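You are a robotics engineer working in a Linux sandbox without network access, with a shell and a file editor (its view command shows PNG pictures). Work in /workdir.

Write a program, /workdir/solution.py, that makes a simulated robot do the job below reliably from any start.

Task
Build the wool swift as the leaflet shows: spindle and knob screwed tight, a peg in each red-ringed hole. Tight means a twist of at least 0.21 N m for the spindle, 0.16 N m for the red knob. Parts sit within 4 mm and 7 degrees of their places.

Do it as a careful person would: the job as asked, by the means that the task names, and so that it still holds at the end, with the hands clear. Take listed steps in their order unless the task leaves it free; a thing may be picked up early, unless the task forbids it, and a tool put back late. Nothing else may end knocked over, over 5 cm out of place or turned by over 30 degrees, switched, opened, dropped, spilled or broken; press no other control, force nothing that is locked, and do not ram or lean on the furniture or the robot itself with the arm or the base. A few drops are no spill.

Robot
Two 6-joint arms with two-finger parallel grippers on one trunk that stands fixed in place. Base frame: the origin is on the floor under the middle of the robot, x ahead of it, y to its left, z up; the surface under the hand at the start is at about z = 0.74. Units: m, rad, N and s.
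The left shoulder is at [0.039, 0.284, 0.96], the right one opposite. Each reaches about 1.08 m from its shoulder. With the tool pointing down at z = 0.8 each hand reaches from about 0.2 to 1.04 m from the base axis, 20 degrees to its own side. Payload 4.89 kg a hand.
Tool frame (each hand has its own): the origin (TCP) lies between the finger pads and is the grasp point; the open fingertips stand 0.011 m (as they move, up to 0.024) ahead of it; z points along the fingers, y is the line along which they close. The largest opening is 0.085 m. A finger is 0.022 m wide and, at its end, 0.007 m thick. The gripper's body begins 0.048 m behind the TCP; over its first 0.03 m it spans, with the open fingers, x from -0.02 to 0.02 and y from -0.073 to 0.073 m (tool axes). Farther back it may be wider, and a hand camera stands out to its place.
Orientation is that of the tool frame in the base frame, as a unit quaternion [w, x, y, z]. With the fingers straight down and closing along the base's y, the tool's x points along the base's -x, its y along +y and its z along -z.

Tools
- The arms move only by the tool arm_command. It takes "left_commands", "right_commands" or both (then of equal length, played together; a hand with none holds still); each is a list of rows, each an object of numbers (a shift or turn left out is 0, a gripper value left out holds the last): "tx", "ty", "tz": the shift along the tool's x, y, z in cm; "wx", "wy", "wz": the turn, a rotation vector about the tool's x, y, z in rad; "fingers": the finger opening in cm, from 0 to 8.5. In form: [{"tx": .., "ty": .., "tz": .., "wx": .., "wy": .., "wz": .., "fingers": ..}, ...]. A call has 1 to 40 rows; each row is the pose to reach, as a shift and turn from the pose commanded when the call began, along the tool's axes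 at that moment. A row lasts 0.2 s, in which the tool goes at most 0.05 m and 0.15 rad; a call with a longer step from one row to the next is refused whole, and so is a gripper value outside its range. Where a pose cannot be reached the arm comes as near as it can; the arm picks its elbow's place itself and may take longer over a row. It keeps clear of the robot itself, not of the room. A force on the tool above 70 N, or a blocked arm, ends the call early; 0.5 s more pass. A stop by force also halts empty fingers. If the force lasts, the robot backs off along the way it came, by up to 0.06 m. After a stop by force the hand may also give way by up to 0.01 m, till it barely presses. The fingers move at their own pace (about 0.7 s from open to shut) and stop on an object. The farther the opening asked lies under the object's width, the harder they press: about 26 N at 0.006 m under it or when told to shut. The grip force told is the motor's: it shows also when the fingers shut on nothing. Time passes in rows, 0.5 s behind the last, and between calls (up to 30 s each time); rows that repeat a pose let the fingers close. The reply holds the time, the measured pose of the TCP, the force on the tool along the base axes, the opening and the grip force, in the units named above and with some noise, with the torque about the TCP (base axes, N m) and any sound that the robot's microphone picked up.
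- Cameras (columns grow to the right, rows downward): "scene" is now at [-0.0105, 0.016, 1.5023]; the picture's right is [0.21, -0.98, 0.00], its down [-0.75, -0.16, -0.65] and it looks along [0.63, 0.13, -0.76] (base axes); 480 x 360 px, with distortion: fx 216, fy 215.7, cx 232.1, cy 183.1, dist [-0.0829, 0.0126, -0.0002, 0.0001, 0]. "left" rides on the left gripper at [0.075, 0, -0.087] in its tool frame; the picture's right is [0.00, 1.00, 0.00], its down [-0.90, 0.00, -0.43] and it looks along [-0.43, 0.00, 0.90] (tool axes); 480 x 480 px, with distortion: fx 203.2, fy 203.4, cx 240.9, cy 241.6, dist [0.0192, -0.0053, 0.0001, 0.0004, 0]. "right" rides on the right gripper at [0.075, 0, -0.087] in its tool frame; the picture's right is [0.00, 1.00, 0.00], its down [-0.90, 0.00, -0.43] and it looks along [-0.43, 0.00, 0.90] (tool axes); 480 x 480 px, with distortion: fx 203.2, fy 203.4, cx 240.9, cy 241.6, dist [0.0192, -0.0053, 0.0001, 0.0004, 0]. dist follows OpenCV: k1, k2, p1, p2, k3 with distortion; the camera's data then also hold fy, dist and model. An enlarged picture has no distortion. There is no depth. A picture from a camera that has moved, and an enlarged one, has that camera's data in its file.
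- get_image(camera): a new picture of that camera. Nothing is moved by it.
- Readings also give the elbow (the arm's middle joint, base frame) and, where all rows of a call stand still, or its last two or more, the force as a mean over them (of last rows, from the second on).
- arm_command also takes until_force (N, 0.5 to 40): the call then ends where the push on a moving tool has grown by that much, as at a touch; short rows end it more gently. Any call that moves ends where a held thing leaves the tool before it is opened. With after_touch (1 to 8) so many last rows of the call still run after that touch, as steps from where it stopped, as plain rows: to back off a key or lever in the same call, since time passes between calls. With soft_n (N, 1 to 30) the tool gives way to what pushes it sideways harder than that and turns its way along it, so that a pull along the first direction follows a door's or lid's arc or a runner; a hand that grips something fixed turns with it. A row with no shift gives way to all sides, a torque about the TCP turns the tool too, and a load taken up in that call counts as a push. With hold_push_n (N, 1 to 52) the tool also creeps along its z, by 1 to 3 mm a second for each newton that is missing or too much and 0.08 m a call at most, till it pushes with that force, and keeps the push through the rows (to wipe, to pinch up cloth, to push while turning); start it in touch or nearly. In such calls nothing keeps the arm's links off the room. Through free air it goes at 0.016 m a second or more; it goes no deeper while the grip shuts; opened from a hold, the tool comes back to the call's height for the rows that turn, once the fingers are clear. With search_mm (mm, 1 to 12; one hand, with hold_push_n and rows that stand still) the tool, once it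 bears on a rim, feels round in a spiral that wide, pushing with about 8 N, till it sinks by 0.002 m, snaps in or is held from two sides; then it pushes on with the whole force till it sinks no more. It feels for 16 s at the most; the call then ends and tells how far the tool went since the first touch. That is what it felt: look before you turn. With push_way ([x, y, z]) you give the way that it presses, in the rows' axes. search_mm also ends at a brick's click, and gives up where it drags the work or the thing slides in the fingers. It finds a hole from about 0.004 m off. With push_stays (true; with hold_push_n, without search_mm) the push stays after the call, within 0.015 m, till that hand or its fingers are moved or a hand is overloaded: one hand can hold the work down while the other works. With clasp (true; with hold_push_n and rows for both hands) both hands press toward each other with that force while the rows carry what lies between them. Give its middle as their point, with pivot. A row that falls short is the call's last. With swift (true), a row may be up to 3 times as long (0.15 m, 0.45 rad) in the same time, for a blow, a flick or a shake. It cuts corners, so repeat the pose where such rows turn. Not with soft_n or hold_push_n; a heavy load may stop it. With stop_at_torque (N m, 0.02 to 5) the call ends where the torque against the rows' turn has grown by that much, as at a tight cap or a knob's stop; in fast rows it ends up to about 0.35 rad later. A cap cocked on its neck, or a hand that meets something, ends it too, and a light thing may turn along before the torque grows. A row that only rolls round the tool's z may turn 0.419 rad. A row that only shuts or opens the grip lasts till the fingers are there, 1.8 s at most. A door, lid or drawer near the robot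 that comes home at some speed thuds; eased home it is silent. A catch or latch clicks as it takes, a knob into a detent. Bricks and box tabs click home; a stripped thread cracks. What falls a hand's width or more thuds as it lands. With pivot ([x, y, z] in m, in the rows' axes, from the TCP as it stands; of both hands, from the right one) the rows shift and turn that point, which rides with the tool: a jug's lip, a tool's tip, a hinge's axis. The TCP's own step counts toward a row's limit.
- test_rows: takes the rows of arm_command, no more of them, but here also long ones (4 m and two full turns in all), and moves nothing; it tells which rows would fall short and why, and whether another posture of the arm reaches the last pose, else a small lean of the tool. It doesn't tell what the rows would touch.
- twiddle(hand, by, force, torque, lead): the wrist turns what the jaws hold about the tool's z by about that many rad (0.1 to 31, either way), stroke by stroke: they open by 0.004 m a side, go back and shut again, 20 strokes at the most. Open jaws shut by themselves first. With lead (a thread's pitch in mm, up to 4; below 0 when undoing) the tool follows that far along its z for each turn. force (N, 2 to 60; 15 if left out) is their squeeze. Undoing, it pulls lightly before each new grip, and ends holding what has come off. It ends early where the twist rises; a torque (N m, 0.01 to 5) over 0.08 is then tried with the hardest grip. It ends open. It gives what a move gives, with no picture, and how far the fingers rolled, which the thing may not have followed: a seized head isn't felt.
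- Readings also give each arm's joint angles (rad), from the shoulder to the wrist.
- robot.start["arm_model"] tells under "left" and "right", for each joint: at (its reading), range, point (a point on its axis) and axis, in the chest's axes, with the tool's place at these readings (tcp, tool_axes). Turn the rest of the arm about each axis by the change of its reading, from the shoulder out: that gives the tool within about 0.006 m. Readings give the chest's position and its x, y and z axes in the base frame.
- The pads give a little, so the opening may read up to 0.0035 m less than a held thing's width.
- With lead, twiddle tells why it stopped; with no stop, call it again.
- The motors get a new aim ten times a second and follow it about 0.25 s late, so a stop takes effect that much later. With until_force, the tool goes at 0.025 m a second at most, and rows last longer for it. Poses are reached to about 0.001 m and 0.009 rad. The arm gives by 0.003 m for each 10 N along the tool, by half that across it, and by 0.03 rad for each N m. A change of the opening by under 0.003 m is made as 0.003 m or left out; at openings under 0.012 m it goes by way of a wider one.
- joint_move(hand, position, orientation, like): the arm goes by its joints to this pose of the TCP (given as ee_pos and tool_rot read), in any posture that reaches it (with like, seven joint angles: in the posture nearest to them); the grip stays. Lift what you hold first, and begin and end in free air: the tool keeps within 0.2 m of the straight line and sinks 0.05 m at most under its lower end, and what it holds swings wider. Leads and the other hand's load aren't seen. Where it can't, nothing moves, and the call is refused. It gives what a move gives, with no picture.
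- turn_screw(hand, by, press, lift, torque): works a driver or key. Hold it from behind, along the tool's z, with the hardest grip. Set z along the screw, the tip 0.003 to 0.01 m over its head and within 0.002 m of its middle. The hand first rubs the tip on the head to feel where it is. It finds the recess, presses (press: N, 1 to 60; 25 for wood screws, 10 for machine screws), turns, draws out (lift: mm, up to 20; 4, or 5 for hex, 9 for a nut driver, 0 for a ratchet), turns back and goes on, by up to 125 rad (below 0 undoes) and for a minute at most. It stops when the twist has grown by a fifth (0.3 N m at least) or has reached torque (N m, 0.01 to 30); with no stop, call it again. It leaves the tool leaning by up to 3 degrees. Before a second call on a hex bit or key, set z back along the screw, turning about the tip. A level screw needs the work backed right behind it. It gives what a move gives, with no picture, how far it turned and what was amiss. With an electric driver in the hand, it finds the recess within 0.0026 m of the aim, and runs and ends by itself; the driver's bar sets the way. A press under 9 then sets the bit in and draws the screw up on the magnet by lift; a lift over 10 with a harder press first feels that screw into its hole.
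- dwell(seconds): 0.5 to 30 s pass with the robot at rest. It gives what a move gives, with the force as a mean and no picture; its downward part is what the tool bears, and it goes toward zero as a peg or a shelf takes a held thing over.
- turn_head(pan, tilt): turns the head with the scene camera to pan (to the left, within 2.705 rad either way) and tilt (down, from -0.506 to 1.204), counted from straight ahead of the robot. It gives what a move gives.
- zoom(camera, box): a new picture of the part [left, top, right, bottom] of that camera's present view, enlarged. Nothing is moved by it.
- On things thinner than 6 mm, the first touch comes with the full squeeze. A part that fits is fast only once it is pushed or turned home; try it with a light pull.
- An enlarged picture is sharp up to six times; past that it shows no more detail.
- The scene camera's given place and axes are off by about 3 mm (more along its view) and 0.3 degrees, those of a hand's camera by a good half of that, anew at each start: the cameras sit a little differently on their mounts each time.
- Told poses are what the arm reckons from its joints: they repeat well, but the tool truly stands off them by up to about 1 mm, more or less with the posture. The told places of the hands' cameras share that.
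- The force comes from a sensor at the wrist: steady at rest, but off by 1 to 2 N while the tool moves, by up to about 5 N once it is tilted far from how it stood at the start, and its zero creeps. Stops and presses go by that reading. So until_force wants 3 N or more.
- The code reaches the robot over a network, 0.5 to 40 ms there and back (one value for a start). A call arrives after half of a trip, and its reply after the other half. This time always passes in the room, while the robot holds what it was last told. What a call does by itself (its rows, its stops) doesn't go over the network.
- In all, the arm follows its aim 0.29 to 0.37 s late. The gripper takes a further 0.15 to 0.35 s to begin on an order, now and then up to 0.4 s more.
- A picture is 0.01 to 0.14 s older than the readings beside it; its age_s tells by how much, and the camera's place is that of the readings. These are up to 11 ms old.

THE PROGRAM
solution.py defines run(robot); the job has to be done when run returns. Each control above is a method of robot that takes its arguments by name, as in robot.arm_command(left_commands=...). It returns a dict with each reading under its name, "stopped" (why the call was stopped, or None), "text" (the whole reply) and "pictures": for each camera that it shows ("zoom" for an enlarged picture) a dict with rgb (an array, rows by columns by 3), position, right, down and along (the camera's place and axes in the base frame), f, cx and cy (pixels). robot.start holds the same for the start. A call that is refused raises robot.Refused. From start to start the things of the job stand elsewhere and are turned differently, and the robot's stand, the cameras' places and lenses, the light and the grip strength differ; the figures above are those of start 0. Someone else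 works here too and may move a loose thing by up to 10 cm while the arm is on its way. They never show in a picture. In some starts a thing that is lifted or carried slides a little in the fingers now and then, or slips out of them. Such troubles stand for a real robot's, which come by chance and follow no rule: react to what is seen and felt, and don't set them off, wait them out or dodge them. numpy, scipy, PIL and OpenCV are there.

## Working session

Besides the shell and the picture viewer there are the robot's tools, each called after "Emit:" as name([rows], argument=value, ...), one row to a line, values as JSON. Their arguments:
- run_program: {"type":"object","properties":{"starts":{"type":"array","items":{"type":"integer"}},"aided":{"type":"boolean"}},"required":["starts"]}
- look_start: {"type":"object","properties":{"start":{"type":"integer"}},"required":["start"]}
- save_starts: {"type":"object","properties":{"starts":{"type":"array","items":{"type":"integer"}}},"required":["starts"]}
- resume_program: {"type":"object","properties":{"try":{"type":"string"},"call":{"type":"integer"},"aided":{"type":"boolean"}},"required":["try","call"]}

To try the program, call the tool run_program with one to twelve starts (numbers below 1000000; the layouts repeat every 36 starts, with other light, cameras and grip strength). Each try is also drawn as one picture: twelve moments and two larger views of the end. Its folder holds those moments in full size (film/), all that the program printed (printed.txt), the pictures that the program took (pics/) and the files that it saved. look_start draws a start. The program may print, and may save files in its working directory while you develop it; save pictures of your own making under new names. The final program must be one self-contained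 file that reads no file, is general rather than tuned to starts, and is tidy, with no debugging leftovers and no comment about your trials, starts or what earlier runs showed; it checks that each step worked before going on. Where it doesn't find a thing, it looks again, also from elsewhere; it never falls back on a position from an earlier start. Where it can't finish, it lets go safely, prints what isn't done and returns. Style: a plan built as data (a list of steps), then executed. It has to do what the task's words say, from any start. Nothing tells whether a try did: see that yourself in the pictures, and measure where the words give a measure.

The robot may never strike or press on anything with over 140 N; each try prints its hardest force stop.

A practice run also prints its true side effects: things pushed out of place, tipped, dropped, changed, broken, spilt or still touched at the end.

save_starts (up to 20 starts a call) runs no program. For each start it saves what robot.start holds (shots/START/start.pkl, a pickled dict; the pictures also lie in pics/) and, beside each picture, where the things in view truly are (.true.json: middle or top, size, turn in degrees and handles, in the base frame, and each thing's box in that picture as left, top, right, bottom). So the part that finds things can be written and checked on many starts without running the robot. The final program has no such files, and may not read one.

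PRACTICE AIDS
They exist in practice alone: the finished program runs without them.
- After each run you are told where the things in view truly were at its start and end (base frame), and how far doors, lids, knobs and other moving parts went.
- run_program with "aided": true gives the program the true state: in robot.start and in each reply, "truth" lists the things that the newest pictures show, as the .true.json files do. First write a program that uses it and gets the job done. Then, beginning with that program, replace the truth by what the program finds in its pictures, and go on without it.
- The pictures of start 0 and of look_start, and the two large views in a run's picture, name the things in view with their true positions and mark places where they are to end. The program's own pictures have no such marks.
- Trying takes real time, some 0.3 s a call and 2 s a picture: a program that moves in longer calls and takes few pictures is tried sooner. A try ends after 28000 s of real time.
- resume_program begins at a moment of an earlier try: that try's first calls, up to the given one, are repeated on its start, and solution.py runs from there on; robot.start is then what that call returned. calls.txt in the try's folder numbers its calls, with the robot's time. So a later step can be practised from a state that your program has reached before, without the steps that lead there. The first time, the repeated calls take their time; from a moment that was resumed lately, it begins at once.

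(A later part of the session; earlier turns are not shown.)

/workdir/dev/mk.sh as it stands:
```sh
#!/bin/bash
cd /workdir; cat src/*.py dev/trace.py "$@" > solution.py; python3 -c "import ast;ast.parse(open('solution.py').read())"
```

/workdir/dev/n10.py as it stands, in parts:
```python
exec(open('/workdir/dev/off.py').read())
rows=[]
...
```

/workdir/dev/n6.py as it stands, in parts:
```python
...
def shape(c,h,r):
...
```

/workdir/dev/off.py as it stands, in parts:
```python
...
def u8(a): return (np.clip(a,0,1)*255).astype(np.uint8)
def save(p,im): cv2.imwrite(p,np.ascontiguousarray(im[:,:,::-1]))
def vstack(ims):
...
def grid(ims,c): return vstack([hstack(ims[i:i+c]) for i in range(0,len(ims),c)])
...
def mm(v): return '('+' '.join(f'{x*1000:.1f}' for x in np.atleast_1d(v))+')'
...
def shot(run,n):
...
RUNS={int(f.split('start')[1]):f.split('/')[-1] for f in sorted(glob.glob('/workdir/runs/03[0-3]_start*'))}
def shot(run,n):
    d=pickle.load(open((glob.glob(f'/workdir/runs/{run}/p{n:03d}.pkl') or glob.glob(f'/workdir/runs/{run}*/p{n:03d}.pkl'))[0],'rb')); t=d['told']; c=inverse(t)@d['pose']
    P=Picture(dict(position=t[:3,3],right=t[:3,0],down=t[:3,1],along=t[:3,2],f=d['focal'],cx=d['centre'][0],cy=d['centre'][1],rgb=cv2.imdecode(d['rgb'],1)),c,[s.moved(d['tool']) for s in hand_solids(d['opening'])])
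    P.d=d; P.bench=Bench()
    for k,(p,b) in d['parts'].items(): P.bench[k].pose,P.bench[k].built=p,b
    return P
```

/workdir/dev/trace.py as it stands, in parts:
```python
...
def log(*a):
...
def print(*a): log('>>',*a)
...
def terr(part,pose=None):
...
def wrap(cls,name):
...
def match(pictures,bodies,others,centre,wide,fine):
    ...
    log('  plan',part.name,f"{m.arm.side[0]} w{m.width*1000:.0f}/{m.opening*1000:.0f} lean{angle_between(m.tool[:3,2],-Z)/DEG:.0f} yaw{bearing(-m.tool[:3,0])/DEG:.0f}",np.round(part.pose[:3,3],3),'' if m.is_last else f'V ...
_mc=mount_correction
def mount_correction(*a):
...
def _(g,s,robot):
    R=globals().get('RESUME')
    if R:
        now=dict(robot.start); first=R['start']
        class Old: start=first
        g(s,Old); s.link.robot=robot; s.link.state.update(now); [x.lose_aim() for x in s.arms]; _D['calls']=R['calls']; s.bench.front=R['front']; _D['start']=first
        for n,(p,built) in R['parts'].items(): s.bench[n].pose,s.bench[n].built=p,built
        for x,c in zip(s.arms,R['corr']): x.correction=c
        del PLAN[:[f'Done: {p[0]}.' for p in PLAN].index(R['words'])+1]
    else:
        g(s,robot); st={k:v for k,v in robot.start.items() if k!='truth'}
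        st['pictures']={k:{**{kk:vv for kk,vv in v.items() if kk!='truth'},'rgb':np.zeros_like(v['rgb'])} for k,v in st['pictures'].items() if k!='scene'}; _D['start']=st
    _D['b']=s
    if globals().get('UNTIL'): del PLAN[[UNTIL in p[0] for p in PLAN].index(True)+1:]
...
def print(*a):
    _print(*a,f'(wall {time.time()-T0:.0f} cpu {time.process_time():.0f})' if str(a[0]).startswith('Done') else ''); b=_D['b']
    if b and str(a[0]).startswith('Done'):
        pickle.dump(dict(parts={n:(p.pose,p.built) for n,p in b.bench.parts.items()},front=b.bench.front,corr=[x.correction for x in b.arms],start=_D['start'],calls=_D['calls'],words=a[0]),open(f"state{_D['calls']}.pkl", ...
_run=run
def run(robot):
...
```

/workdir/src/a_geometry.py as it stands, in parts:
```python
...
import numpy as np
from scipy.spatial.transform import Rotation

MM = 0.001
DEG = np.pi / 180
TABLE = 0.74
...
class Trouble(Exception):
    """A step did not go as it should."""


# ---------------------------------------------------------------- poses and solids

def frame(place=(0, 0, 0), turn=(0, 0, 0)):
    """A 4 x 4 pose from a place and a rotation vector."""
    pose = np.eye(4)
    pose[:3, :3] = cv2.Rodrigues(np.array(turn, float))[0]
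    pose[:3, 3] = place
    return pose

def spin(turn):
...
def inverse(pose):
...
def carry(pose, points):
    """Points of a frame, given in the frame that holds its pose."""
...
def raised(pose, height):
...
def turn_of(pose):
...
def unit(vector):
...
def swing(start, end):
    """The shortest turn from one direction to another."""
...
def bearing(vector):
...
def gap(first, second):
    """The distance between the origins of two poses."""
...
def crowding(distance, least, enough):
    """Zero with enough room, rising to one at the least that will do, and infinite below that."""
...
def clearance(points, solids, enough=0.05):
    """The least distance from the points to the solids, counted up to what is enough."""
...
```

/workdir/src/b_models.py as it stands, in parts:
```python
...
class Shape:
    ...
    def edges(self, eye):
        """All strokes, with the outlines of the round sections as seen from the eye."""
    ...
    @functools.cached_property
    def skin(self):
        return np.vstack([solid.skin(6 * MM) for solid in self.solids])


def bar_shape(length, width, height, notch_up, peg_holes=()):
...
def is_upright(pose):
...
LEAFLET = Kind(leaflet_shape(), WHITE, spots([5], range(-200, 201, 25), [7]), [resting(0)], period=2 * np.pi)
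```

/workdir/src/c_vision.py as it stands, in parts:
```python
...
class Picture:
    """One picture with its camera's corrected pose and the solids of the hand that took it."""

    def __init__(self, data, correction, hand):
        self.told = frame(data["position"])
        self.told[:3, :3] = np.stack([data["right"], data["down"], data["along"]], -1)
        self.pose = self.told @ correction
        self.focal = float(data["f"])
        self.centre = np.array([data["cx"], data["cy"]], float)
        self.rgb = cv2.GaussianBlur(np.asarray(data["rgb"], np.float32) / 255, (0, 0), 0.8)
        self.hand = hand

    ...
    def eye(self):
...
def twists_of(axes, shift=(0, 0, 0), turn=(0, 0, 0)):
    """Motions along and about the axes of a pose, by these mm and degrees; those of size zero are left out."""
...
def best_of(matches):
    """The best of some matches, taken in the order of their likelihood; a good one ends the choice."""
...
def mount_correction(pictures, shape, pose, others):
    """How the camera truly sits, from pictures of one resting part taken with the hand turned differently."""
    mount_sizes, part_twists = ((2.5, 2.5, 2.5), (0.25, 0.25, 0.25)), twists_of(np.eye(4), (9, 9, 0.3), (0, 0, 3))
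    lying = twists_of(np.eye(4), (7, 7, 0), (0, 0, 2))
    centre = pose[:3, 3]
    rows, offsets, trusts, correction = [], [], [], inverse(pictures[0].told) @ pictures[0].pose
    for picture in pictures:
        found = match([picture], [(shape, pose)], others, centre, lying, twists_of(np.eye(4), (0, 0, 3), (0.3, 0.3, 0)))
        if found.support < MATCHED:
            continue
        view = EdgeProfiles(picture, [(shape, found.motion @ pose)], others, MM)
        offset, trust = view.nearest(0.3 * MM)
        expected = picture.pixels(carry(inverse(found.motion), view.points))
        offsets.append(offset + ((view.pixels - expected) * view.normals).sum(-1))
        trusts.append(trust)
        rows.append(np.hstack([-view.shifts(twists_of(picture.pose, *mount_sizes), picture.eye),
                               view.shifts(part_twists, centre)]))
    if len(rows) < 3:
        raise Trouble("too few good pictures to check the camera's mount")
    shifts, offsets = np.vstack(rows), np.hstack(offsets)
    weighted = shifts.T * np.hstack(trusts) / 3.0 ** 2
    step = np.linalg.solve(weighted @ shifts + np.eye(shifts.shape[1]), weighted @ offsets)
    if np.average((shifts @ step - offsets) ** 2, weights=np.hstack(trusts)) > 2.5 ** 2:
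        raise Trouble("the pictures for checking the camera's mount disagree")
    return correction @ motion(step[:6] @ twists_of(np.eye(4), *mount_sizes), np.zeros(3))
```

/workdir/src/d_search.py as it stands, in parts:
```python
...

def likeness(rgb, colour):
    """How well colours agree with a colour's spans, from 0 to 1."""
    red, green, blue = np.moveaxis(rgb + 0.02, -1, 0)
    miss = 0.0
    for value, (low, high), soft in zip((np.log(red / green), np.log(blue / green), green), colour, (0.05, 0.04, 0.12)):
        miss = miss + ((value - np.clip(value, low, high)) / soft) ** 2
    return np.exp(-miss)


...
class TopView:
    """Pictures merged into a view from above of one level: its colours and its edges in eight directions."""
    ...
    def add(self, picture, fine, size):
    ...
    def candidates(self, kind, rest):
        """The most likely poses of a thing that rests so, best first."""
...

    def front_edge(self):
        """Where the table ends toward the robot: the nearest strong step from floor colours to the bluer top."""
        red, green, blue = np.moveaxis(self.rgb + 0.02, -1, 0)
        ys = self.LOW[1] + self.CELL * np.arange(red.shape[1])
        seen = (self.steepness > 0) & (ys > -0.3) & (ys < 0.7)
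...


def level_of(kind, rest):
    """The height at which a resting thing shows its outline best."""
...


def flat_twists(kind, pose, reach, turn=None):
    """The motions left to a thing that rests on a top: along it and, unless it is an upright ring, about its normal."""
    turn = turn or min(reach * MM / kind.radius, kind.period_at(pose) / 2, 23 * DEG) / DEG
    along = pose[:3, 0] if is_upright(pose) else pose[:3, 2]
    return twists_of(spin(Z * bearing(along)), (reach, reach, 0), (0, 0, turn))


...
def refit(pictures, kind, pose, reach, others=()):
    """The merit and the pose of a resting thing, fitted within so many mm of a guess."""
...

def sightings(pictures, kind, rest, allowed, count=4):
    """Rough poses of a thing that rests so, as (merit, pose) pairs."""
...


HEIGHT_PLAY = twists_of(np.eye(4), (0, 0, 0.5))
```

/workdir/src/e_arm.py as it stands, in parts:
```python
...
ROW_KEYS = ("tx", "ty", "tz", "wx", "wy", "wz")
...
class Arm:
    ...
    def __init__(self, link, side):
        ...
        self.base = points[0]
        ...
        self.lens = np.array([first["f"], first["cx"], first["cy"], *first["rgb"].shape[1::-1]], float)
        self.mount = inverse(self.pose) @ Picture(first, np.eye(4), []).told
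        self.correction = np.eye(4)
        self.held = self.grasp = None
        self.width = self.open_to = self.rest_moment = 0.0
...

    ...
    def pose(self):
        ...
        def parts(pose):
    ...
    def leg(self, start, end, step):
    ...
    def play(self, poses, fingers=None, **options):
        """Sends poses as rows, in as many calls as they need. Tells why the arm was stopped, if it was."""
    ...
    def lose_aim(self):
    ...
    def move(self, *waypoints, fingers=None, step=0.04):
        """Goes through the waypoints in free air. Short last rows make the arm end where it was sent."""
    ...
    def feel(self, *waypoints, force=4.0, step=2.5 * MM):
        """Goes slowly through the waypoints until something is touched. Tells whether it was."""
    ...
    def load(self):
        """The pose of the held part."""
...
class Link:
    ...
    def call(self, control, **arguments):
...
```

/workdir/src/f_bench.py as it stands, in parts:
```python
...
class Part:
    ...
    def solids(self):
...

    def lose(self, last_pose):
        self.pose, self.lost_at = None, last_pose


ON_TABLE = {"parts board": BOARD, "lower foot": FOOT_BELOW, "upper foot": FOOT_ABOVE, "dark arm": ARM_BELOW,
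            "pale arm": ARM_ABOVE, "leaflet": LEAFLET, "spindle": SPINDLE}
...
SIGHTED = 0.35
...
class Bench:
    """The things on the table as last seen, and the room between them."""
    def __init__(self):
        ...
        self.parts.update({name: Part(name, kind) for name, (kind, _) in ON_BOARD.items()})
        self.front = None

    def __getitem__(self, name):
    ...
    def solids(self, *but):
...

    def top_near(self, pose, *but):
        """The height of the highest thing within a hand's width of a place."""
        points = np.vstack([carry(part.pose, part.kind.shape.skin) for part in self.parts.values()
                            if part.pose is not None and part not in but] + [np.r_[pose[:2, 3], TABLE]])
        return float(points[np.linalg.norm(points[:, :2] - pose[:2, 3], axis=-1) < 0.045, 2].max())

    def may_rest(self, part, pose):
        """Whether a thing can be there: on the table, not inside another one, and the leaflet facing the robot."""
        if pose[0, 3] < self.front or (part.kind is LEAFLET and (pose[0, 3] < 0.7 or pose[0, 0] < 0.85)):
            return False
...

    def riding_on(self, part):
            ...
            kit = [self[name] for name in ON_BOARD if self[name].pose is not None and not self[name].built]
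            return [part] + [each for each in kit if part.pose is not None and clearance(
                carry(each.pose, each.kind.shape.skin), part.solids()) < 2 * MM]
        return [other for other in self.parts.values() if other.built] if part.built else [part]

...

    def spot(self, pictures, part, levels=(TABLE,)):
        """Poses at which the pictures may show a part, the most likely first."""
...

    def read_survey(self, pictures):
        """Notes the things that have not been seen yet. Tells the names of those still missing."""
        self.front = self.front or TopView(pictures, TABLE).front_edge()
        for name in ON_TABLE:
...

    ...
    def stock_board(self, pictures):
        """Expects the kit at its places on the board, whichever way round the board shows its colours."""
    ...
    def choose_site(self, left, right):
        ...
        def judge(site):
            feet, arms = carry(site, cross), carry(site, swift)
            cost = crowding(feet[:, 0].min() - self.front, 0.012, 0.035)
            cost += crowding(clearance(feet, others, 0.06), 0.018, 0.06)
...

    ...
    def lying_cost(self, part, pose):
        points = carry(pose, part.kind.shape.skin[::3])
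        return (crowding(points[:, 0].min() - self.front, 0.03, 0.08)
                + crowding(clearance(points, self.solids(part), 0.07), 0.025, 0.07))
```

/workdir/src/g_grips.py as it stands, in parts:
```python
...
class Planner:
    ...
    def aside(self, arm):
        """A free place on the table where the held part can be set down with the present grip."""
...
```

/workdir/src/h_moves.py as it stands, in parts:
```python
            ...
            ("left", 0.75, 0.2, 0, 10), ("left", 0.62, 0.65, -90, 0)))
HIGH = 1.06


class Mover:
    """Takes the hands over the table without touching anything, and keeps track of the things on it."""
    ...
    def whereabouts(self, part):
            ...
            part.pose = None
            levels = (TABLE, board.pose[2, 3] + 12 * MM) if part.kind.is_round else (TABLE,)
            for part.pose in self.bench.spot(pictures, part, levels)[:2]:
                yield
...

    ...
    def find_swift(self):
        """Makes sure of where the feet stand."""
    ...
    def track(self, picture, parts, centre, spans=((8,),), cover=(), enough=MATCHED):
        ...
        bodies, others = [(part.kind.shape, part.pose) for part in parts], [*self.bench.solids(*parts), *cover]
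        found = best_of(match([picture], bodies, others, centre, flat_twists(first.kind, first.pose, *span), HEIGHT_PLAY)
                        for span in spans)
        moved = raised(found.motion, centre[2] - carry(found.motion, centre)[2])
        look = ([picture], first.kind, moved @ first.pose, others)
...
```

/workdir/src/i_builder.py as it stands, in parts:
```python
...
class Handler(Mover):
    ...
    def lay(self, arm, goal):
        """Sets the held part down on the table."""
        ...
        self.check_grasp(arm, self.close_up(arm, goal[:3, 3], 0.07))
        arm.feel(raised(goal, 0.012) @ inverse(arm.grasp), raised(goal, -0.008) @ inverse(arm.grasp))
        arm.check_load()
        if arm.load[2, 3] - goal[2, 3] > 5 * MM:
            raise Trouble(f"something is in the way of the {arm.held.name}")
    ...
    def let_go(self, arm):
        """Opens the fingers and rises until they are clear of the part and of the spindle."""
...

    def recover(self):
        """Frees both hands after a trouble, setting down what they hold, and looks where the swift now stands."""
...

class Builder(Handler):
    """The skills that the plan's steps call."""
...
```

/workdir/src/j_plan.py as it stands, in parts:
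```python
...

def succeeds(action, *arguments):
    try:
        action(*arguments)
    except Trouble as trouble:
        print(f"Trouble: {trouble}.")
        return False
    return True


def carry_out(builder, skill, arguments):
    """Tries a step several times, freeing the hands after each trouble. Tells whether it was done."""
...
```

```bash
cd /workdir; cp -r src /tmp/src_ctx4; python3 - <<'E'
import re
def sub(f,a,b,n=1):
    p=f'/workdir/src/{f}.py'; s=open(p).read(); assert s.count(a)>=1,(f,a); assert n!=1 or s.count(a)==1,(f,a,s.count(a)); open(p,'w').write(s.replace(a,b))
sub('a_geometry','from scipy.spatial','from scipy.optimize import linprog\nfrom scipy.spatial')
sub('a_geometry','''    """A step did not go as it should."""
''','''    """A step did not go as it should."""


def succeeds(action, *arguments):
    try:
        action(*arguments)
    except Trouble as trouble:
        print(f"Trouble: {trouble}.")
        return False
    return True
''')
sub('j_plan','''def succeeds(action, *arguments):
    try:
        action(*arguments)
    except Trouble as trouble:
        print(f"Trouble: {trouble}.")
        return False
    return True


''','')
# uncalibrated pictures
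sub('c_vision','''    """One picture with its camera's corrected pose and the solids of the hand that took it."""
''','''    """One picture with its camera's pose, corrected once its mount is known, and the solids of the hand that took it."""
''')
sub('c_vision','''        self.pose = self.told @ correction
''','''        self.pose = self.told if correction is None else self.told @ correction
        self.doubt = twists_of(np.eye(4), (0, 0, 8 if correction is None else 0))
''')
sub('e_arm','Picture(first, np.eye(4), []).told\n        self.correction = np.eye(4)\n        self.held = self.grasp = None','Picture(first, None, []).told\n        self.correction = self.held = self.grasp = None')
sub('h_moves','''        found = best_of(match([picture], bodies, others, centre, flat_twists(first.kind, first.pose, *span), HEIGHT_PLAY)
                        for span in spans)
''','''        searches = (np.vstack([flat_twists(first.kind, first.pose, *span), picture.doubt]) for span in spans)
        found = best_of(match([picture], bodies, others, centre, twists, HEIGHT_PLAY) for twists in searches)
''')
sub('c_vision','lying = twists_of(np.eye(4), (7, 7, 0), (0, 0, 2))','lying = twists_of(np.eye(4), (10, 10, 8), (0, 0, 2))')
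sub('c_vision','twists_of(np.eye(4), (0, 0, 3), (0.3, 0.3, 0)))','twists_of(np.eye(4), turn=(0.3, 0.3, 0)))')
# table edges
s=open('/workdir/src/d_search.py').read(); a=s.index('    def front_edge'); b=s.index('def level_of')
s=s[:a]+'''    def table_edges(self):
        """Where the blue top ends toward the robot, to the right and to the left."""
        red, _, blue = np.moveaxis(self.rgb + 0.02, -1, 0)
        blueness = np.log(blue / red)
        xs, ys = (low + self.CELL * np.arange(count) for low, count in zip(self.LOW, red.shape))
        seen = (self.steepness > 0) & (ys > -0.3) & (ys < 0.7)
        rows = np.flatnonzero((seen.sum(1) > 100) & (xs < 0.6))
        by_row = np.array([np.median(blueness[row, seen[row]]) for row in rows])
        strong = [i for i in range(3, len(rows) - 5)
                  if np.median(by_row[i:i + 5]) - np.median(by_row[max(i - 5, 0):i]) > 0.07]
        front = rows[strong[0] + np.argmax(np.diff(by_row)[strong[0] - 1:strong[0] + 5]) if strong else 3]
        by_column = np.sort(np.where(self.steepness > 0, blueness, -1)[front:], 0)[-40]
        on_top = ys[by_column > np.median(by_column) - 0.12]
        return xs[front], on_top[0], on_top[-1]


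'''+s[b:]
a=s.index('def sightings'); b=s.index('HEIGHT_PLAY =')
s=s[:a].rstrip()+'\n'
s=s.replace('''    along = pose[:3, 0] if is_upright(pose) else pose[:3, 2]
    return twists_of(spin(Z * bearing(along)), (reach, reach, 0), (0, 0, turn))''','''    return twists_of(spin(Z * lengthwise(pose)), (reach, reach, 0), (0, 0, turn))''')
s=s.replace('''def flat_twists(''','''def lengthwise(pose):
    """The bearing of a resting thing's long axis."""
    return bearing(pose[:3, 0] if is_upright(pose) else pose[:3, 2])


def flat_twists(''')
s=s.replace('''def likeness(''','''HEIGHT_PLAY = twists_of(np.eye(4), (0, 0, 0.5))


def likeness(''')
open('/workdir/src/d_search.py','w').write(s)
sub('f_bench','        self.front = None\n','        self.edges = None\n')
sub('f_bench','''    def top_near(self, pose, *but):
        """The height of the highest thing within a hand's width of a place."""
        points = np.vstack([carry(part.pose, part.kind.shape.skin) for part in self.parts.values()
                            if part.pose is not None and part not in but] + [np.r_[pose[:2, 3], TABLE]])
''','''    def skin(self, *but):
        return np.vstack([part.skin() for part in self.parts.values() if part.pose is not None and part not in but])

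    def inland(self, points):
        """The least distance of the points from the table's edges."""
        front, right, left = self.edges
        return float(min(points[..., 0].min() - front, points[..., 1].min() - right, left - points[..., 1].max()))

    def top_near(self, pose, *but):
        """The height of the highest thing within a hand's width of a place."""
        points = np.vstack([self.skin(*but), np.r_[pose[:2, 3], TABLE]])
''')
sub('f_bench','''    def lose(self''','''    def skin(self):
        return carry(self.pose, self.kind.shape.skin)

    def lose(self''')
sub('f_bench','if pose[0, 3] < self.front or','if self.inland(pose[:3, 3]) < 0 or')
sub('f_bench','''            return [part] + [each for each in kit if part.pose is not None and clearance(
                carry(each.pose, each.kind.shape.skin), part.solids()) < 2 * MM]''','''            return [part] + [each for each in kit if part.pose is not None and clearance(each.skin(), part.solids()) < 2 * MM]''')
s=open('/workdir/src/f_bench.py').read(); a=s.index('    def spot('); b=s.index('    def read_survey')
s=s[:a]+'''    def settled(self, part, pose):
        """The pose in which a thing rests on what is under it: on the lowest plane that lies above all of that."""
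        own = carry(pose, part.kind.shape.skin)
        ground = frame((*own.mean(0)[:2], own[:, 2].min()), Z * lengthwise(pose))
        half = np.abs(carry(inverse(ground), own)).max(0)[:2]
        under = carry(inverse(ground), self.skin(part))
        corners = [(*(half * signs), TABLE - ground[2, 3]) for signs in itertools.product((1, -1), repeat=2)]
        under = np.vstack([under[(np.abs(under[:, :2]) < half - MM).all(-1)], corners])
        plane = linprog((1, 0, 0), -np.c_[np.ones(len(under)), under[:, :2]], -under[:, 2], bounds=(None, None)).x
        return ground @ frame(Z * plane[0], swing(Z, unit(np.r_[-plane[1:], 1]))) @ inverse(ground) @ pose

    def sightings(self, pictures, part, rest, lift):
        """(merit, pose) pairs for a part that rests so on the table or, with a lift, on other things."""
        rest = raised(rest, TABLE + lift)
        guesses = TopView(pictures, level_of(part.kind, rest)).candidates(part.kind, rest)
        if lift:
            guesses = (pose for pose in (self.settled(part, guess) for guess in guesses)
                       if abs(pose[2, 3] - rest[2, 3]) < 14 * MM and pose[2, 2] > rest[2, 2] - 0.4)
        guesses = itertools.islice((pose for pose in guesses if self.may_rest(part, pose)), 4)
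        return [refit(pictures, part.kind, pose, 12 if lift else 6) for pose in guesses]

    def spot(self, pictures, part, lifts=(0,)):
        """Poses at which the pictures may show a part, the most likely first."""
        found = [each for lift in lifts for rest in part.kind.rests for each in self.sightings(pictures, part, rest, lift)]
        return [pose for merit, pose in sorted(found, key=lambda each: -each[0]) if merit > SIGHTED]

'''+s[b:]
s=s.replace('self.front = self.front or TopView(pictures, TABLE).front_edge()','self.edges = self.edges or TopView(pictures, TABLE).table_edges()')
s=s.replace('crowding(feet[:, 0].min() - self.front, 0.012, 0.035)','crowding(self.inland(feet), 0.012, 0.035)')
s=s.replace('crowding(points[:, 0].min() - self.front, 0.03, 0.08)','crowding(self.inland(points), 0.03, 0.08)')
s=s.replace('self.front','self.edges[0]')
open('/workdir/src/f_bench.py','w').write(s)
sub('h_moves','''            levels = (TABLE, board.pose[2, 3] + 12 * MM) if part.kind.is_round else (TABLE,)
            for part.pose in self.bench.spot(pictures, part, levels)[:2]:''','''            for part.pose in self.bench.spot(pictures, part, LIFTS)[:2]:''')
sub('h_moves','HIGH = 1.06\n','HIGH = 1.06\n# How far above the table a lost part is looked for: it may lie on the board, on a bar or against the swift.\nLIFTS = np.array([0, 22, 45, 68, 89]) * MM\n')
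sub('i_builder','raised(goal, -0.008) @ inverse(arm.grasp))','raised(goal, -0.012) @ inverse(arm.grasp))')
sub('i_builder','goal[2, 3] > 5 * MM','goal[2, 3] > 8 * MM')
s=open('/workdir/src/i_builder.py').read(); a=s.index('    def recover('); b=s.index('class Builder')
s=s[:a]+'''    def lay_aside(self, arm):
        part = arm.held
        part.pose = arm.load
        rise = self.bench.top_near(part.pose, part) + 0.015 - part.skin()[:, 2].min()
        arm.move(raised(arm.aim, max(rise, 0.01)), step=0.006)
        self.lay(arm, self.planner.aside(arm))

    def free(self, arm):
        """Empties a hand. Its part goes to a free place on the table or, failing that, gently onto what is under it."""
        part = arm.held
        if part and arm.is_loaded and succeeds(self.lay_aside, arm):
            return
        if arm.held:
            if arm.is_loaded:
                arm.feel(raised(arm.aim, TABLE - 0.01 - carry(arm.load, part.kind.shape.skin)[:, 2].min()))
            part.lose(arm.load)
        self.let_go(arm)

    def recover(self):
        """Frees both hands after a trouble, and looks where the swift now stands."""
        for arm in sorted((self.right, self.left), key=lambda each: each.held is None):
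            self.free(arm)
        if self.bench["lower foot"].built:
            self.find_swift()


'''+s[b:]
open('/workdir/src/i_builder.py','w').write(s)
t=open('/workdir/dev/trace.py').read().replace("s.bench.front=R['front']","s.bench.edges=R['front'] if isinstance(R['front'],tuple) else (R['front'],-0.45,0.8)").replace('front=b.bench.front','front=b.bench.edges')
open('/workdir/dev/trace.py','w').write(t)
t=open('/workdir/dev/off.py').read().replace("rgb=cv2.imdecode(d['rgb'],1)),c,[","rgb=cv2.imdecode(d['rgb'],1)),None if np.allclose(c,np.eye(4)) else c,[")
open('/workdir/dev/off.py','w').write(t)
E
cat > dev/n9.py <<'E'
from off import *
for s in (map(int,sys.argv[1:]) if sys.argv[1:] else sorted(RUNS)):
    pics=[shot(RUNS[s],n) for n in range(1,9)]; T={}
    for p in pics:
        for t in p.d['truth'] or []: T[t['name']]=t
    b=Bench(); out=[]; b.edges=TopView(pics,TABLE).table_edges()
    for name in ON_TABLE:
        part=b[name]; F=sorted(b.sightings(pics,part,part.kind.rests[0],0),key=lambda e:-e[0])
        if name=='leaflet': part.pose=F[0][1]; out.append(f'lea {F[0][0]:.2f}'); continue
        if name not in T: part.pose=F[0][1]; out.append(f'{name[:3]} ?{F[0][0]:.2f}/{max([m for m,p in F[1:] if gap(p,F[0][1])>0.03],default=0):.2f}')
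        else:
            ok=lambda p:np.linalg.norm((carry(p,Z*0.025*(name=='spindle'))-T[name]['centre'])[:2])<(0.03 if name=='spindle' else 0.012)
            t=max([m for m,p in F if ok(p)],default=0); f=max([m for m,p in F if not ok(p)],default=0); out.append(f'{name[:3]} {t:.2f}/{f:.2f}'+'!!'*int(t<f+0.1 or t<0.45))
        part.pose=F[0][1]
        if name=='parts board': b.stock_board(pics)
    print(s,np.round(b.edges,2),' '.join(out),flush=True)
E
cd dev; (python3 n9.py 0 2 3 4 5 6 7 8 9 10 > /tmp/n9a.txt 2>&1 &) ; python3 n9.py 11 12 13 14 15 16 17 18 19; sleep 20; cat /tmp/n9a.txt
```

```text
11 [ 0.31 -0.52  0.79] par 0.83/0.43 low 0.78/0.26 upp 0.91/0.26 dar 0.65/0.31 pal 0.51/0.25 lea 0.76 spi 0.92/0.47
12 [ 0.4  -0.37  0.95] par 0.79/0.34 low 0.83/0.24 upp 0.76/0.27 dar 0.95/0.21 pal 0.91/0.28 lea 0.87 spi 0.81/0.39
13 [ 0.31 -0.37  0.95] par 0.96/0.33 low 0.67/0.00 upp 0.61/0.27 dar 0.76/0.35 pal 0.80/0.29 lea 0.61 spi 0.88/0.34
14 [ 0.29 -0.47  0.84] par 0.80/0.31 low 0.64/0.00 upp 0.63/0.34 dar 0.71/0.22 pal 0.84/0.23 lea 0.62 spi 0.77/0.58
15 [ 0.35 -0.41  0.9 ] par 0.91/0.34 low 0.67/0.24 upp 0.59/0.23 dar 0.60/0.41 pal 0.75/0.30 lea 0.27 spi 0.84/0.39
16 [ 0.31 -0.52  0.79] par 0.79/0.32 low 0.54/0.24 upp 0.78/0.24 dar 0.86/0.34 pal 0.96/0.26 lea 0.62 spi 0.89/0.56
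17 [ 0.31 -0.42  0.89] par 0.89/0.36 low 0.70/0.00 upp 0.72/0.21 dar 0.79/0.30 pal 0.93/0.29 lea 0.64 spi 0.72/0.44
18 [ 0.29 -0.56  0.75] par 0.55/0.26 low 0.58/0.19 upp 0.58/0.15 dar 0.74/0.30 pal 0.91/0.24 lea 0.57 spi 0.91/0.56
19 [ 0.29 -0.42  0.9 ] par 0.65/0.20 low 0.70/0.33 upp 0.77/0.29 dar 0.78/0.35 pal 0.85/0.27 lea 0.81 spi 0.71/0.40
0 [ 0.36 -0.51  0.8 ] par 0.92/0.31 low 0.77/0.00 upp 0.93/0.24 dar 0.69/0.29 pal 0.90/0.31 lea 0.89 spi 0.73/0.47
2 [ 0.36 -0.52  0.79] par 0.78/0.23 low 0.54/0.24 upp 0.49/0.20 dar 0.64/0.29 pal 0.93/0.29 lea 0.77 spi 0.74/0.27
3 [ 0.31 -0.46  0.85] par 0.67/0.39 low 0.80/0.34 upp 0.82/0.17 dar 0.96/0.48 pal 0.95/0.25 lea 0.55 spi 0.58/0.31
4 [ 0.31 -0.47  0.84] par 0.89/0.28 low 0.70/0.21 upp 0.73/0.25 dar 0.95/0.32 pal 0.98/0.30 lea 0.53 spi 0.60/0.35
5 [ 0.36 -0.46  0.85] par 0.93/0.27 low 0.46/0.32 upp 0.70/0.22 dar 0.89/0.39 pal 0.96/0.34 lea 0.61 spi 0.89/0.70
6 [ 0.35 -0.42  0.9 ] par 0.87/0.53 low 0.72/0.32 upp 0.80/0.24 dar 0.95/0.45 pal 0.95/0.36 lea 0.57 spi 0.78/0.52
7 [ 0.41 -0.41  0.89] par 0.88/0.31 low 0.81/0.18 upp 0.75/0.25 dar 0.69/0.32 pal 0.91/0.31 lea 0.93 spi 0.50/0.45!!
8 [ 0.29 -0.46  0.85] par 0.87/0.27 low 0.65/0.00 upp 0.70/0.30 dar 0.90/0.33 pal 0.98/0.21 lea 0.52 spi 0.74/0.53
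9 [ 0.29 -0.57  0.75] par 0.89/0.32 low 0.59/0.00 upp 0.63/0.32 dar 0.83/0.39 pal 0.93/0.31 lea 0.65 spi 0.87/0.46
10 [ 0.35 -0.42  0.89] par 0.82/0.27 low 0.74/0.00 upp 0.71/0.21 dar 0.80/0.38 pal 0.95/0.30 lea 0.65 spi 0.72/0.46
```

```bash
cd /workdir; cat > dev/drop.py <<'E'

# ---- development: provoked drops
import random
DROPPED=set(); ONLY=globals().get('ONLY'); SEED=globals().get('SEED',0)
@wrap(Arm,'move')
def _(g,s,*w,**k):
    if s.held and len(w)>1 and s.held.name not in DROPPED and (not ONLY or s.held.name in ONLY) and gap(s.pose,w[-1])>0.08:
        name=s.held.name; DROPPED.add(name)
        share=random.Random(f"{SEED}{name}{_D['start']['left_ee_pos']}").uniform(0.05,0.8)
        poses=[]
        for a,b in itertools.pairwise([s.aim,*w]): poses+=s.leg(a,b,0.04)
        n=int(len(poses)*share); poses=poses[:n+4]
        if n>12: s.play(poses[:n-8]); poses=poses[n-8:]; n=8
        rows=[]
        for i,pose in enumerate(poses):
            c=inverse(s.aim)@pose; rows.append(dict(zip(ROW_KEYS,np.r_[c[:3,3]*100,turn_of(c)].tolist())))
            if i>=n: rows[-1]['fingers']=100*s.width+0.8
        s.link.call('arm_command',**{f'{s.side}_commands':rows}); s.lose_aim(); s.play([s.aim],fingers=0)
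        log('DROP',name,f'{share:.2f}',np.round(s.load[:3,3],3)); b=_D['b']
        pickle.dump(dict(parts={n:(None if p is s.held else p.pose,p.built) for n,p in b.bench.parts.items()},lost={name:s.load},front=b.bench.edges,corr=[x.correction for x in b.arms],start=_D['start'],calls=_D['calls'],words=_D['words']),open(f"state{_D['calls']}.pkl",'wb'))
        raise Trouble('TEST')
    return g(s,*w,**k)
_co=carry_out
def carry_out(builder,skill,arguments):
    ok=_co(builder,skill,arguments)
    if not ok and 'peg' in str(arguments[0]): log('GAVE UP',arguments[0]); return True
    return ok
E
python3 - <<'E'
t=open('/workdir/dev/trace.py').read()
t=t.replace("        for x,c in zip(s.arms,R['corr'])","        for n,p in R.get('lost',{}).items(): s.bench[n].lose(p)\n        _D['words']=R['words']\n        for x,c in zip(s.arms,R['corr'])")
t=t.replace("    if b and str(a[0]).startswith('Done'):\n","    if b and str(a[0]).startswith('Done'):\n        _D['words']=a[0]\n")
t=t.replace("_mc=mount_correction","""@wrap(Bench,'spot')
def _(g,s,pictures,part,lifts=(0,)):
    t=time.process_time(); r=g(s,pictures,part,lifts)
    if len(lifts)>1: log('  spot',part.name,f'p{pictures[0].n}-{pictures[-1].n} {time.process_time()-t:.0f}s',*[f'{np.round(p[:3,3],3)} {terr(part,p)};' for p in r[:2]],'' if r else [(t['centre'],t['tilt']) for t in _D['link'].state.get('truth') or [] if t['name'].split()[-1] in part.name])
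    return r
_mc=mount_correction""")
open('/workdir/dev/trace.py','w').write(t)
E
dev/mk.sh dev/drop.py; cd dev; python3 - <<'E'
from off import *
pics=[shot(RUNS[15],n) for n in range(1,9)]
b=Bench(); b.read_survey(pics); p=b['leaflet']
print([(round(m,2),q[:2,3].round(3),round(bearing(q[:3,0])/DEG)) for m,q in b.sightings(pics,p,p.kind.rests[0],0)])
print([ (t['centre'],t['yaw']) for q in pics for t in q.d['truth'] if t['name']=='leaflet'][:1])
# start 15 uncalibrated close-ups
for n in (9,10,15,16,23,24):
    P=shot(RUNS[15],n); part=P.bench['lower foot']
    for d in (np.zeros((0,6)),P.doubt):
        t=time.time(); f=match([P],[(part.kind.shape,part.pose)],P.bench.solids(part),part.pose[:3,3],np.vstack([flat_twists(part.kind,part.pose,8),d]),HEIGHT_PLAY); print(n,f'{f.support:.2f}',mm(carry(f.motion,part.pose[:3,3])-part.pose[:3,3]),f'{time.time()-t:.1f}s',end=' | ')
    print()
E
```

```text
[(0.27, array([ 0.942, -0.106]), 1), (0.25, array([ 0.943, -0.171]), 1), (0.19, array([ 1.003, -0.229]), 6), (0.24, array([ 0.946, -0.287]), 1)]
[([1.037, -0.103, 0.873], -89.0)]
9 0.65 (-0.9 2.4 0.1) 0.0s | 9 0.65 (-0.9 2.4 0.1) 0.0s | 
10 0.58 (0.5 -0.1 0.3) 0.0s | 10 0.58 (0.5 -0.1 0.3) 0.0s | 
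15 0.55 (0.7 1.7 0.6) 0.0s | 15 0.55 (0.7 1.7 0.6) 0.0s | 
16 0.64 (1.3 -0.7 0.3) 0.0s | 16 0.64 (1.3 -0.7 0.3) 0.0s | 
23 0.63 (2.8 1.4 1.0) 0.0s | 23 0.63 (2.8 1.4 1.0) 0.0s | 
24 0.56 (0.7 -1.1 0.1) 0.0s | 24 0.56 (0.7 -1.1 0.1) 0.0s | 
```

```bash
cd /workdir/dev; sed -i "s/np.allclose(c,np.eye(4))/np.allclose(d['pose'],t)/" off.py; python3 - <<'E'
from off import *
for n in (9,10,15,16,23,24):
    P=shot(RUNS[15],n); part=P.bench['lower foot']
    for d in (np.zeros((0,6)),P.doubt):
        t=time.time(); f=match([P],[(part.kind.shape,part.pose)],P.bench.solids(part),part.pose[:3,3],np.vstack([flat_twists(part.kind,part.pose,8),d]),HEIGHT_PLAY); print(n,f'{f.support:.2f}',mm(carry(f.motion,part.pose[:3,3])-part.pose[:3,3]),f'{time.time()-t:.1f}s',end=' | ')
    print()
# calibration with the wider search against the earlier results
import re
for s in (0,4,8,12,13,14,16,18,19):
    log=open(f'/workdir/runs/{RUNS[s]}/log.txt').read()
    seg=log[:log.index('Done: check the cam')]; last=int(re.findall(r'ov(\d+)',seg)[-1]); old=re.findall(r'mount (\(.*?\))',seg)
    out=[]
    for first in (last-8,last-4):
        P=[shot(RUNS[s],n) for n in range(first,first+4)]; part=P[0].bench['lower foot']
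        c=mount_correction(P,part.kind.shape,part.pose,P[0].bench.solids(part)); out.append(mm(c[:3,3]))
    print(s,old,out)
E
```

```text
9 0.65 (-1.0 2.4 0.1) 0.1s | 9 0.97 (-2.0 2.0 5.8) 0.5s | 
10 0.58 (0.5 -0.1 0.3) 0.0s | 10 0.75 (-1.1 -0.5 5.5) 0.2s | 
15 0.55 (0.7 1.7 0.6) 0.0s | 15 0.85 (-0.1 2.2 5.5) 0.2s | 
16 0.64 (1.3 -0.7 0.4) 0.0s | 16 0.88 (-0.9 -0.3 5.3) 0.2s | 
23 0.64 (2.8 1.4 1.0) 0.0s | 23 0.94 (2.9 2.0 4.6) 0.3s | 
24 0.56 (0.7 -1.1 0.1) 0.0s | 24 0.97 (0.4 0.4 5.4) 0.2s | 
0 ['(0.5 0.8 -2.1)', '(-1.1 -0.6 -3.5)'] ['(0.5 0.8 -2.1)', '(-1.1 -0.6 -3.6)']
4 ['(1.4 0.8 -1.3)', '(1.1 1.4 -0.5)'] ['(1.7 0.7 -1.6)', '(1.2 1.4 -0.6)']
8 ['(0.1 1.3 2.1)', '(-0.8 0.2 -4.6)'] ['(0.1 1.3 2.1)', '(-0.8 0.2 -4.6)']
12 ['(2.3 0.5 0.7)', '(-0.6 1.8 1.5)'] ['(2.3 0.5 0.7)', '(-0.6 1.8 1.5)']
13 ['(-1.2 0.7 3.1)', '(-0.4 0.4 -2.4)'] ['(-1.2 0.7 3.1)', '(-0.4 0.4 -2.4)']
14 ['(2.0 -0.8 -0.7)', '(1.3 0.3 -2.2)'] ['(2.0 -0.8 -0.7)', '(1.3 0.3 -2.2)']
16 ['(1.3 0.3 -2.0)', '(-0.2 -0.3 -0.3)'] ['(1.3 0.3 -2.0)', '(-0.2 -0.3 -0.3)']
18 ['(-0.4 -1.1 -1.4)', '(-0.9 -0.1 -0.3)'] ['(-0.4 -1.1 -1.5)', '(-0.9 -0.1 -0.3)']
19 ['(0.2 -1.0 -1.3)', '(1.1 0.4 0.3)'] ['(0.3 -1.0 -1.4)', '(1.1 0.4 0.3)']
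```

```bash
cd /workdir; python3 - <<'E'
p='/workdir/src/f_bench.py'; s=open(p).read()
a='''        return [pose for merit, pose in sorted(found, key=lambda each: -each[0]) if merit > SIGHTED]'''
assert a in s
s=s.replace(a,'''        least = SIGHTED / 2 if part.kind is LEAFLET else SIGHTED
        return [pose for merit, pose in sorted(found, key=lambda each: -each[0]) if merit > least]''')
open(p,'w').write(s)
E
dev/mk.sh dev/drop.py
```

```text
(no output)
```

Emit:
run_program(starts=[15,18], aided=true)

```text
start 15: the program ran to its end; ended at 1298 s after 661 calls; force stops 0; side effects: none; picture: runs/034_start15/film.png
truly, at the start (base frame, m): lower foot middle [0.864, 0.263, 0.753], turned 139.0 degrees; upper foot middle [0.652, 0.064, 0.753], turned 155.0 degrees; wooden spacer middle [0.716, -0.145, 0.775], turned -90.0 degrees; bearing ring middle [0.686, -0.083, 0.768], turned -90.0 degrees; dark arm middle [0.859, 0.479, 0.749], turned 1.0 degrees; pale arm middle [0.831, 0.628, 0.749], turned -16.0 degrees; brass collar middle [0.636, -0.145, 0.768], turned -90.0 degrees; peg middle [0.896, -0.083, 0.798], turned -90.0 degrees; peg middle [0.896, -0.143, 0.798], turned -90.0 degrees; peg middle [0.841, -0.083, 0.798], turned -90.0 degrees; peg middle [0.841, -0.143, 0.798], turned -90.0 degrees; spindle middle [0.827, -0.246, 0.753], turned -36.0 degrees; red knob middle [0.781, -0.148, 0.776], turned -90.0 degrees; parts board middle [0.761, -0.113, 0.752], turned -90.0 degrees
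truly, at the end (base frame, m): lower foot middle [0.49, 0.149, 0.753], turned -134.0 degrees; upper foot middle [0.589, 0.101, 0.767], turned 153.0 degrees; wooden spacer middle [0.716, -0.145, 0.775], turned -90.0 degrees; bearing ring middle [0.686, -0.083, 0.768], turned -90.0 degrees; dark arm middle [0.859, 0.479, 0.749], turned 1.0 degrees; pale arm middle [0.831, 0.628, 0.749], turned -16.0 degrees; brass collar middle [0.636, -0.145, 0.768], turned -90.0 degrees; peg middle [0.896, -0.083, 0.798], turned -90.0 degrees; peg middle [0.896, -0.143, 0.798], turned -90.0 degrees; peg middle [0.841, -0.083, 0.798], turned -90.0 degrees; peg middle [0.841, -0.143, 0.798], turned -90.0 degrees; spindle middle [0.827, -0.246, 0.753], turned -36.0 degrees; red knob middle [0.781, -0.148, 0.776], turned -90.0 degrees; sieve plate middle [0.66, -0.83, 0.752], turned -90.0 degrees; lavender basket middle [0.72, -0.745, 0.775], turned -90.0 degrees
15 troubles; [660 1292s] >> Not done: lay the upper foot across it; stand the spindle in the feet; screw the spindle tight; slide on the wooden spacer; slide on the bearing

start 18: the program ran to its end; ended at 1205 s after 420 calls; force stops 0; side effects: none; picture: runs/034_start18/film.png
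truly, at the start (base frame, m): lower foot middle [0.784, 0.024, 0.753], turned -94.0 degrees; upper foot middle [0.49, 0.1, 0.753], turned 58.0 degrees; wooden spacer middle [0.588, -0.313, 0.775], turned -98.0 degrees; bearing ring middle [0.567, -0.247, 0.768], turned -98.0 degrees; dark arm middle [0.726, 0.304, 0.749], turned 0.0 degrees; pale arm middle [0.611, 0.499, 0.749], turned -25.0 degrees; brass collar middle [0.508, -0.301, 0.768], turned -98.0 degrees; peg middle [0.775, -0.277, 0.798], turned -98.0 degrees; peg middle [0.766, -0.336, 0.798], turned -98.0 degrees; peg middle [0.72, -0.269, 0.798], turned -98.0 degrees; peg middle [0.712, -0.328, 0.798], turned -98.0 degrees; spindle middle [0.665, -0.074, 0.753], turned 3.0 degrees; red knob middle [0.652, -0.325, 0.776], turned -98.0 degrees; parts board middle [0.637, -0.287, 0.752], turned -98.0 degrees
truly, at the end (base frame, m): lower foot middle [0.579, 0.067, 0.753], turned 60.0 degrees; upper foot middle [0.58, 0.067, 0.753], turned -30.0 degrees; wooden spacer middle [0.58, -0.15, 0.758], turned -108.0 degrees; bearing ring middle [0.567, -0.247, 0.768], turned -98.0 degrees; dark arm middle [0.726, 0.304, 0.749], turned 0.0 degrees; pale arm middle [0.611, 0.499, 0.749], turned -25.0 degrees; brass collar middle [0.508, -0.301, 0.768], turned -98.0 degrees; peg middle [0.775, -0.277, 0.798], turned -98.0 degrees; peg middle [0.766, -0.336, 0.798], turned -98.0 degrees; peg middle [0.72, -0.269, 0.798], turned -98.0 degrees; peg middle [0.712, -0.328, 0.798], turned -98.0 degrees; spindle middle [0.579, 0.067, 0.798], turned 111.0 degrees; red knob middle [0.652, -0.325, 0.776], turned -98.0 degrees; lavender basket middle [0.62, -0.895, 0.775], turned -90.0 degrees
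7 troubles; [419 1199s] >> Not done: slide on the wooden spacer; slide on the bearing ring; slide on the dark arm, notch up; lay the pale arm across it; slide on the brass
```

```bash
cd /workdir; sed -n '/Done: check the cam/,$p' runs/034_start15/log.txt | grep -v "of its own" | cut -c1-200 | head -24; echo; grep -E "DROP|spot|Trouble" runs/034_start18/log.txt | cut -c1-230 | head -14; sed -n '/DROP spacer/,$p' runs/034_start18/log.txt | grep -E "track.*spacer|plan" | cut -c1-150 | head -8
```

```text
[68 173s] >> Done: check the cameras. (wall 148 cpu 31)
[68 173s]   plan upper foot l w45/61 lean0 yaw-25 [0.653 0.063 0.753] 
[71 188s]   track ov028 upper foot OK 0.99/90 (-1.4 0.5 0.5) (0.0) err(-0.3 -0.5 0.0) yaw-0.4 
[71 188s]   plan upper foot l w45/61 lean0 yaw-25 [0.652 0.064 0.753] 
[73 193s]   feel l 4 free (0.5 -0.3 -0.5) F [0 0 0]
[74 193s]   track ov029 upper foot OK 1.00/72 (0.0 -0.2 0.6) (-0.0) err(-0.2 -0.7 0.0) yaw-0.5 
[75 196s]   shut l (44.7) 42.2
[78 202s] DROP upper foot 0.38 [0.493 0.148 0.813]
[78 202s] >> Trouble: TEST. 
[90 222s]   track ov034 lower foot NO 0.37/161 (-3.7 -0.1 -0.2) (0.3) err(2.4 -1.4 0.0) yaw-0.9 colour 0.94
[105 247s]   track ov043 lower foot NO 0.32/116 (-2.2 0.7 0.0) (0.6) err(2.4 -1.4 0.0) yaw-0.9 colour 0.92
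[123 282s]   track ov054 lower foot NO 0.42/162 (-2.7 0.4 -0.4) (0.3) err(2.4 -1.4 0.0) yaw-0.9 colour 0.94
[123 282s] >> Trouble: the feet were not found. 
[134 300s]   track ov059 lower foot NO 0.44/161 (-4.0 -0.6 -0.1) (0.3) err(2.4 -1.4 0.0) yaw-0.9 colour 0.94
[149 325s]   track ov068 lower foot NO 0.41/116 (-2.0 0.5 0.0) (0.5) err(2.4 -1.4 0.0) yaw-0.9 colour 0.93
[167 360s]   track ov079 lower foot NO 0.39/161 (-0.6 3.1 -0.3) (0.3) err(2.4 -1.4 0.0) yaw-0.9 colour 0.92
[167 360s] >> Trouble: the feet were not found. 
[178 378s]   track ov084 lower foot NO 0.40/162 (-2.4 0.7 -0.5) (0.3) err(2.4 -1.4 0.0) yaw-0.9 colour 0.94
[193 403s]   track ov093 lower foot NO 0.36/116 (-2.2 0.8 0.1) (0.6) err(2.4 -1.4 0.0) yaw-0.9 colour 0.92
[211 437s]   track ov104 lower foot NO 0.41/161 (-4.0 -0.4 -0.2) (0.3) err(2.4 -1.4 0.0) yaw-0.9 colour 0.94
[211 437s] >> Trouble: the feet were not found. 
[222 455s]   track ov109 lower foot NO 0.33/161 (-3.5 -0.2 -0.2) (0.3) err(2.4 -1.4 0.0) yaw-0.9 colour 0.94
[237 480s]   track ov118 lower foot OK 0.56/116 (-2.0 0.7 0.0) (0.5) err(0.4 -0.8 0.0) yaw-0.3 
[239 482s]   track ov119 lower foot OK 0.66/46 (-0.0 -0.1 -0.0) (-0.1) err(0.4 -0.9 0.0) yaw-0.4 

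[25 68s] DROP lower foot 0.76 [0.587 0.067 0.814]
[25 68s] >> Trouble: TEST. 
[35 91s]   spot lower foot p11-14 5s [0.6   0.062 0.753] err(-2.6 0.7 0.0) yaw-0.5; 
[78 202s] DROP upper foot 0.20 [0.519 0.083 0.813]
[78 202s] >> Trouble: TEST. 
[98 238s]   spot upper foot p36-39 5s [0.494 0.096 0.753] err(-1.6 0.4 0.0) yaw-0.6; 
[128 314s] DROP spindle 0.54 [0.593 0.028 0.829]
[128 314s] >> Trouble: TEST. 
[148 344s]   spot spindle p52-55 5s [ 0.647 -0.049  0.757] err(-1.7 -1.3 -0.5) tilt100; [ 0.644 -0.05   0.767] err(-4.3 -1.2 10.9) tilt100; 
[220 699s] DROP spacer 0.48 [ 0.58  -0.047  0.901]
[220 699s] >> Trouble: TEST. 
[240 728s]   spot spacer p74-77 5s [0.545 0.283 0.759] err(-34.6 433.2 1.0) tilt90; [0.723 0.294 0.751] err(143.3 443.5 -7.0) tilt90; 
[254 760s]   spot spacer p78-85 11s [0.725 0.31  0.751] err(145.1 460.3 -7.0) tilt90; [0.895 0.317 0.769] err(314.7 466.7 11.0) tilt90; 
[280 826s]   spot spacer p89-98 12s [0.89  0.299 0.769] err(310.1 449.4 11.0) tilt90; [0.63  0.292 0.777] err(50.4 441.7 19.0) tilt90; 
[234 720s]   track ov073 spacer NO 0.51/96 (0.1 -6.0 0.2) (0.0) err(-1.7 217.7 33.0) tilt90 colour 0.00
[240 728s]   plan NONE spacer [0.545 0.283 0.759]
[240 728s]   plan NONE spacer [0.723 0.294 0.751]
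[254 760s]   plan spacer l w38/54 lean0 yaw-0 [0.725 0.31  0.751] 
[257 782s]   track ov086 spacer OK 0.60/82 (-1.8 -5.7 0.1) (0.0) err(143.3 454.6 -7.0) tilt90 
[257 782s]   plan spacer l w38/54 lean0 yaw-0 [0.723 0.305 0.751] 
[260 787s]   track ov087 spacer NO 0.52/78 (-0.9 0.6 -0.1) (0.0) err(143.3 454.6 -7.0) tilt90 colour 0.81
[261 788s]   plan spacer l w38/54 lean0 yaw-0 [0.895 0.317 0.769] 
```

```bash
cd /workdir/dev; python3 - <<'E'
from off import *
ims=[]
for r,ns in (('034_start18',(74,75,76,77)),('034_start15',(30,31,34,43))):
    for n in ns: ims.append(cv2.resize(u8(shot(r,n).rgb),(390,390)))
save('a.png',grid(ims,4))
E
sed -n '/Done: check the cam/,$p' ../runs/034_start15/log.txt | grep -v "of its own" | grep -E "spot|plan|upper" | cut -c1-200 | sed -n 7,20p
```

```text
[239 482s] >> Looking for the upper foot. 
[246 498s]   spot upper foot p120-123 5s [0.585 0.098 0.769] err(-4.3 -2.8 2.0) yaw-0.0 tilt19; 
[246 498s]   plan upper foot l w45/61 lean4 yaw-27 [0.585 0.098 0.769] 
[248 509s]   track ov124 upper foot NO 0.49/103 (2.5 1.2 -0.9) (-0.2) err(-4.3 -2.8 2.0) yaw-0.0 tilt19 colour 0.94
[261 529s]   spot upper foot p125-132 8s [0.59  0.104 0.767] err(1.4 2.8 -0.1) yaw-0.8 tilt19; 
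[261 529s]   plan upper foot l w45/61 lean13 yaw-27 [0.59  0.104 0.767] 
[264 550s]   track ov133 upper foot NO 0.18/105 (0.4 -5.5 -0.1) (-0.2) err(1.4 2.8 -0.1) yaw-0.8 tilt19 colour 0.94
[281 584s]   spot upper foot p134-143 9s [0.587 0.099 0.769] err(-1.8 -1.9 1.9) yaw0.4 tilt19; 
[281 584s]   plan upper foot l w45/61 lean5 yaw-27 [0.587 0.099 0.769] 
[283 600s]   track ov144 upper foot NO 0.44/103 (0.6 0.1 -0.5) (-0.6) err(-1.8 -1.9 1.9) yaw0.4 tilt19 colour 0.91
[283 600s] >> Trouble: the upper foot was not found where a hand can take it. 
[518 1010s]   track ov276 upper foot NO 0.11/80 (-3.5 3.7 -0.0) (0.4) err(-100.1 46.5 -14.0) yaw-17.6 tilt19 colour 0.30
[518 1010s] >> Looking for the upper foot. 
[524 1018s]   spot upper foot p277-280 5s [0.585 0.098 0.769] err(-3.8 -2.5 2.0) yaw-0.1 tilt19; 
```

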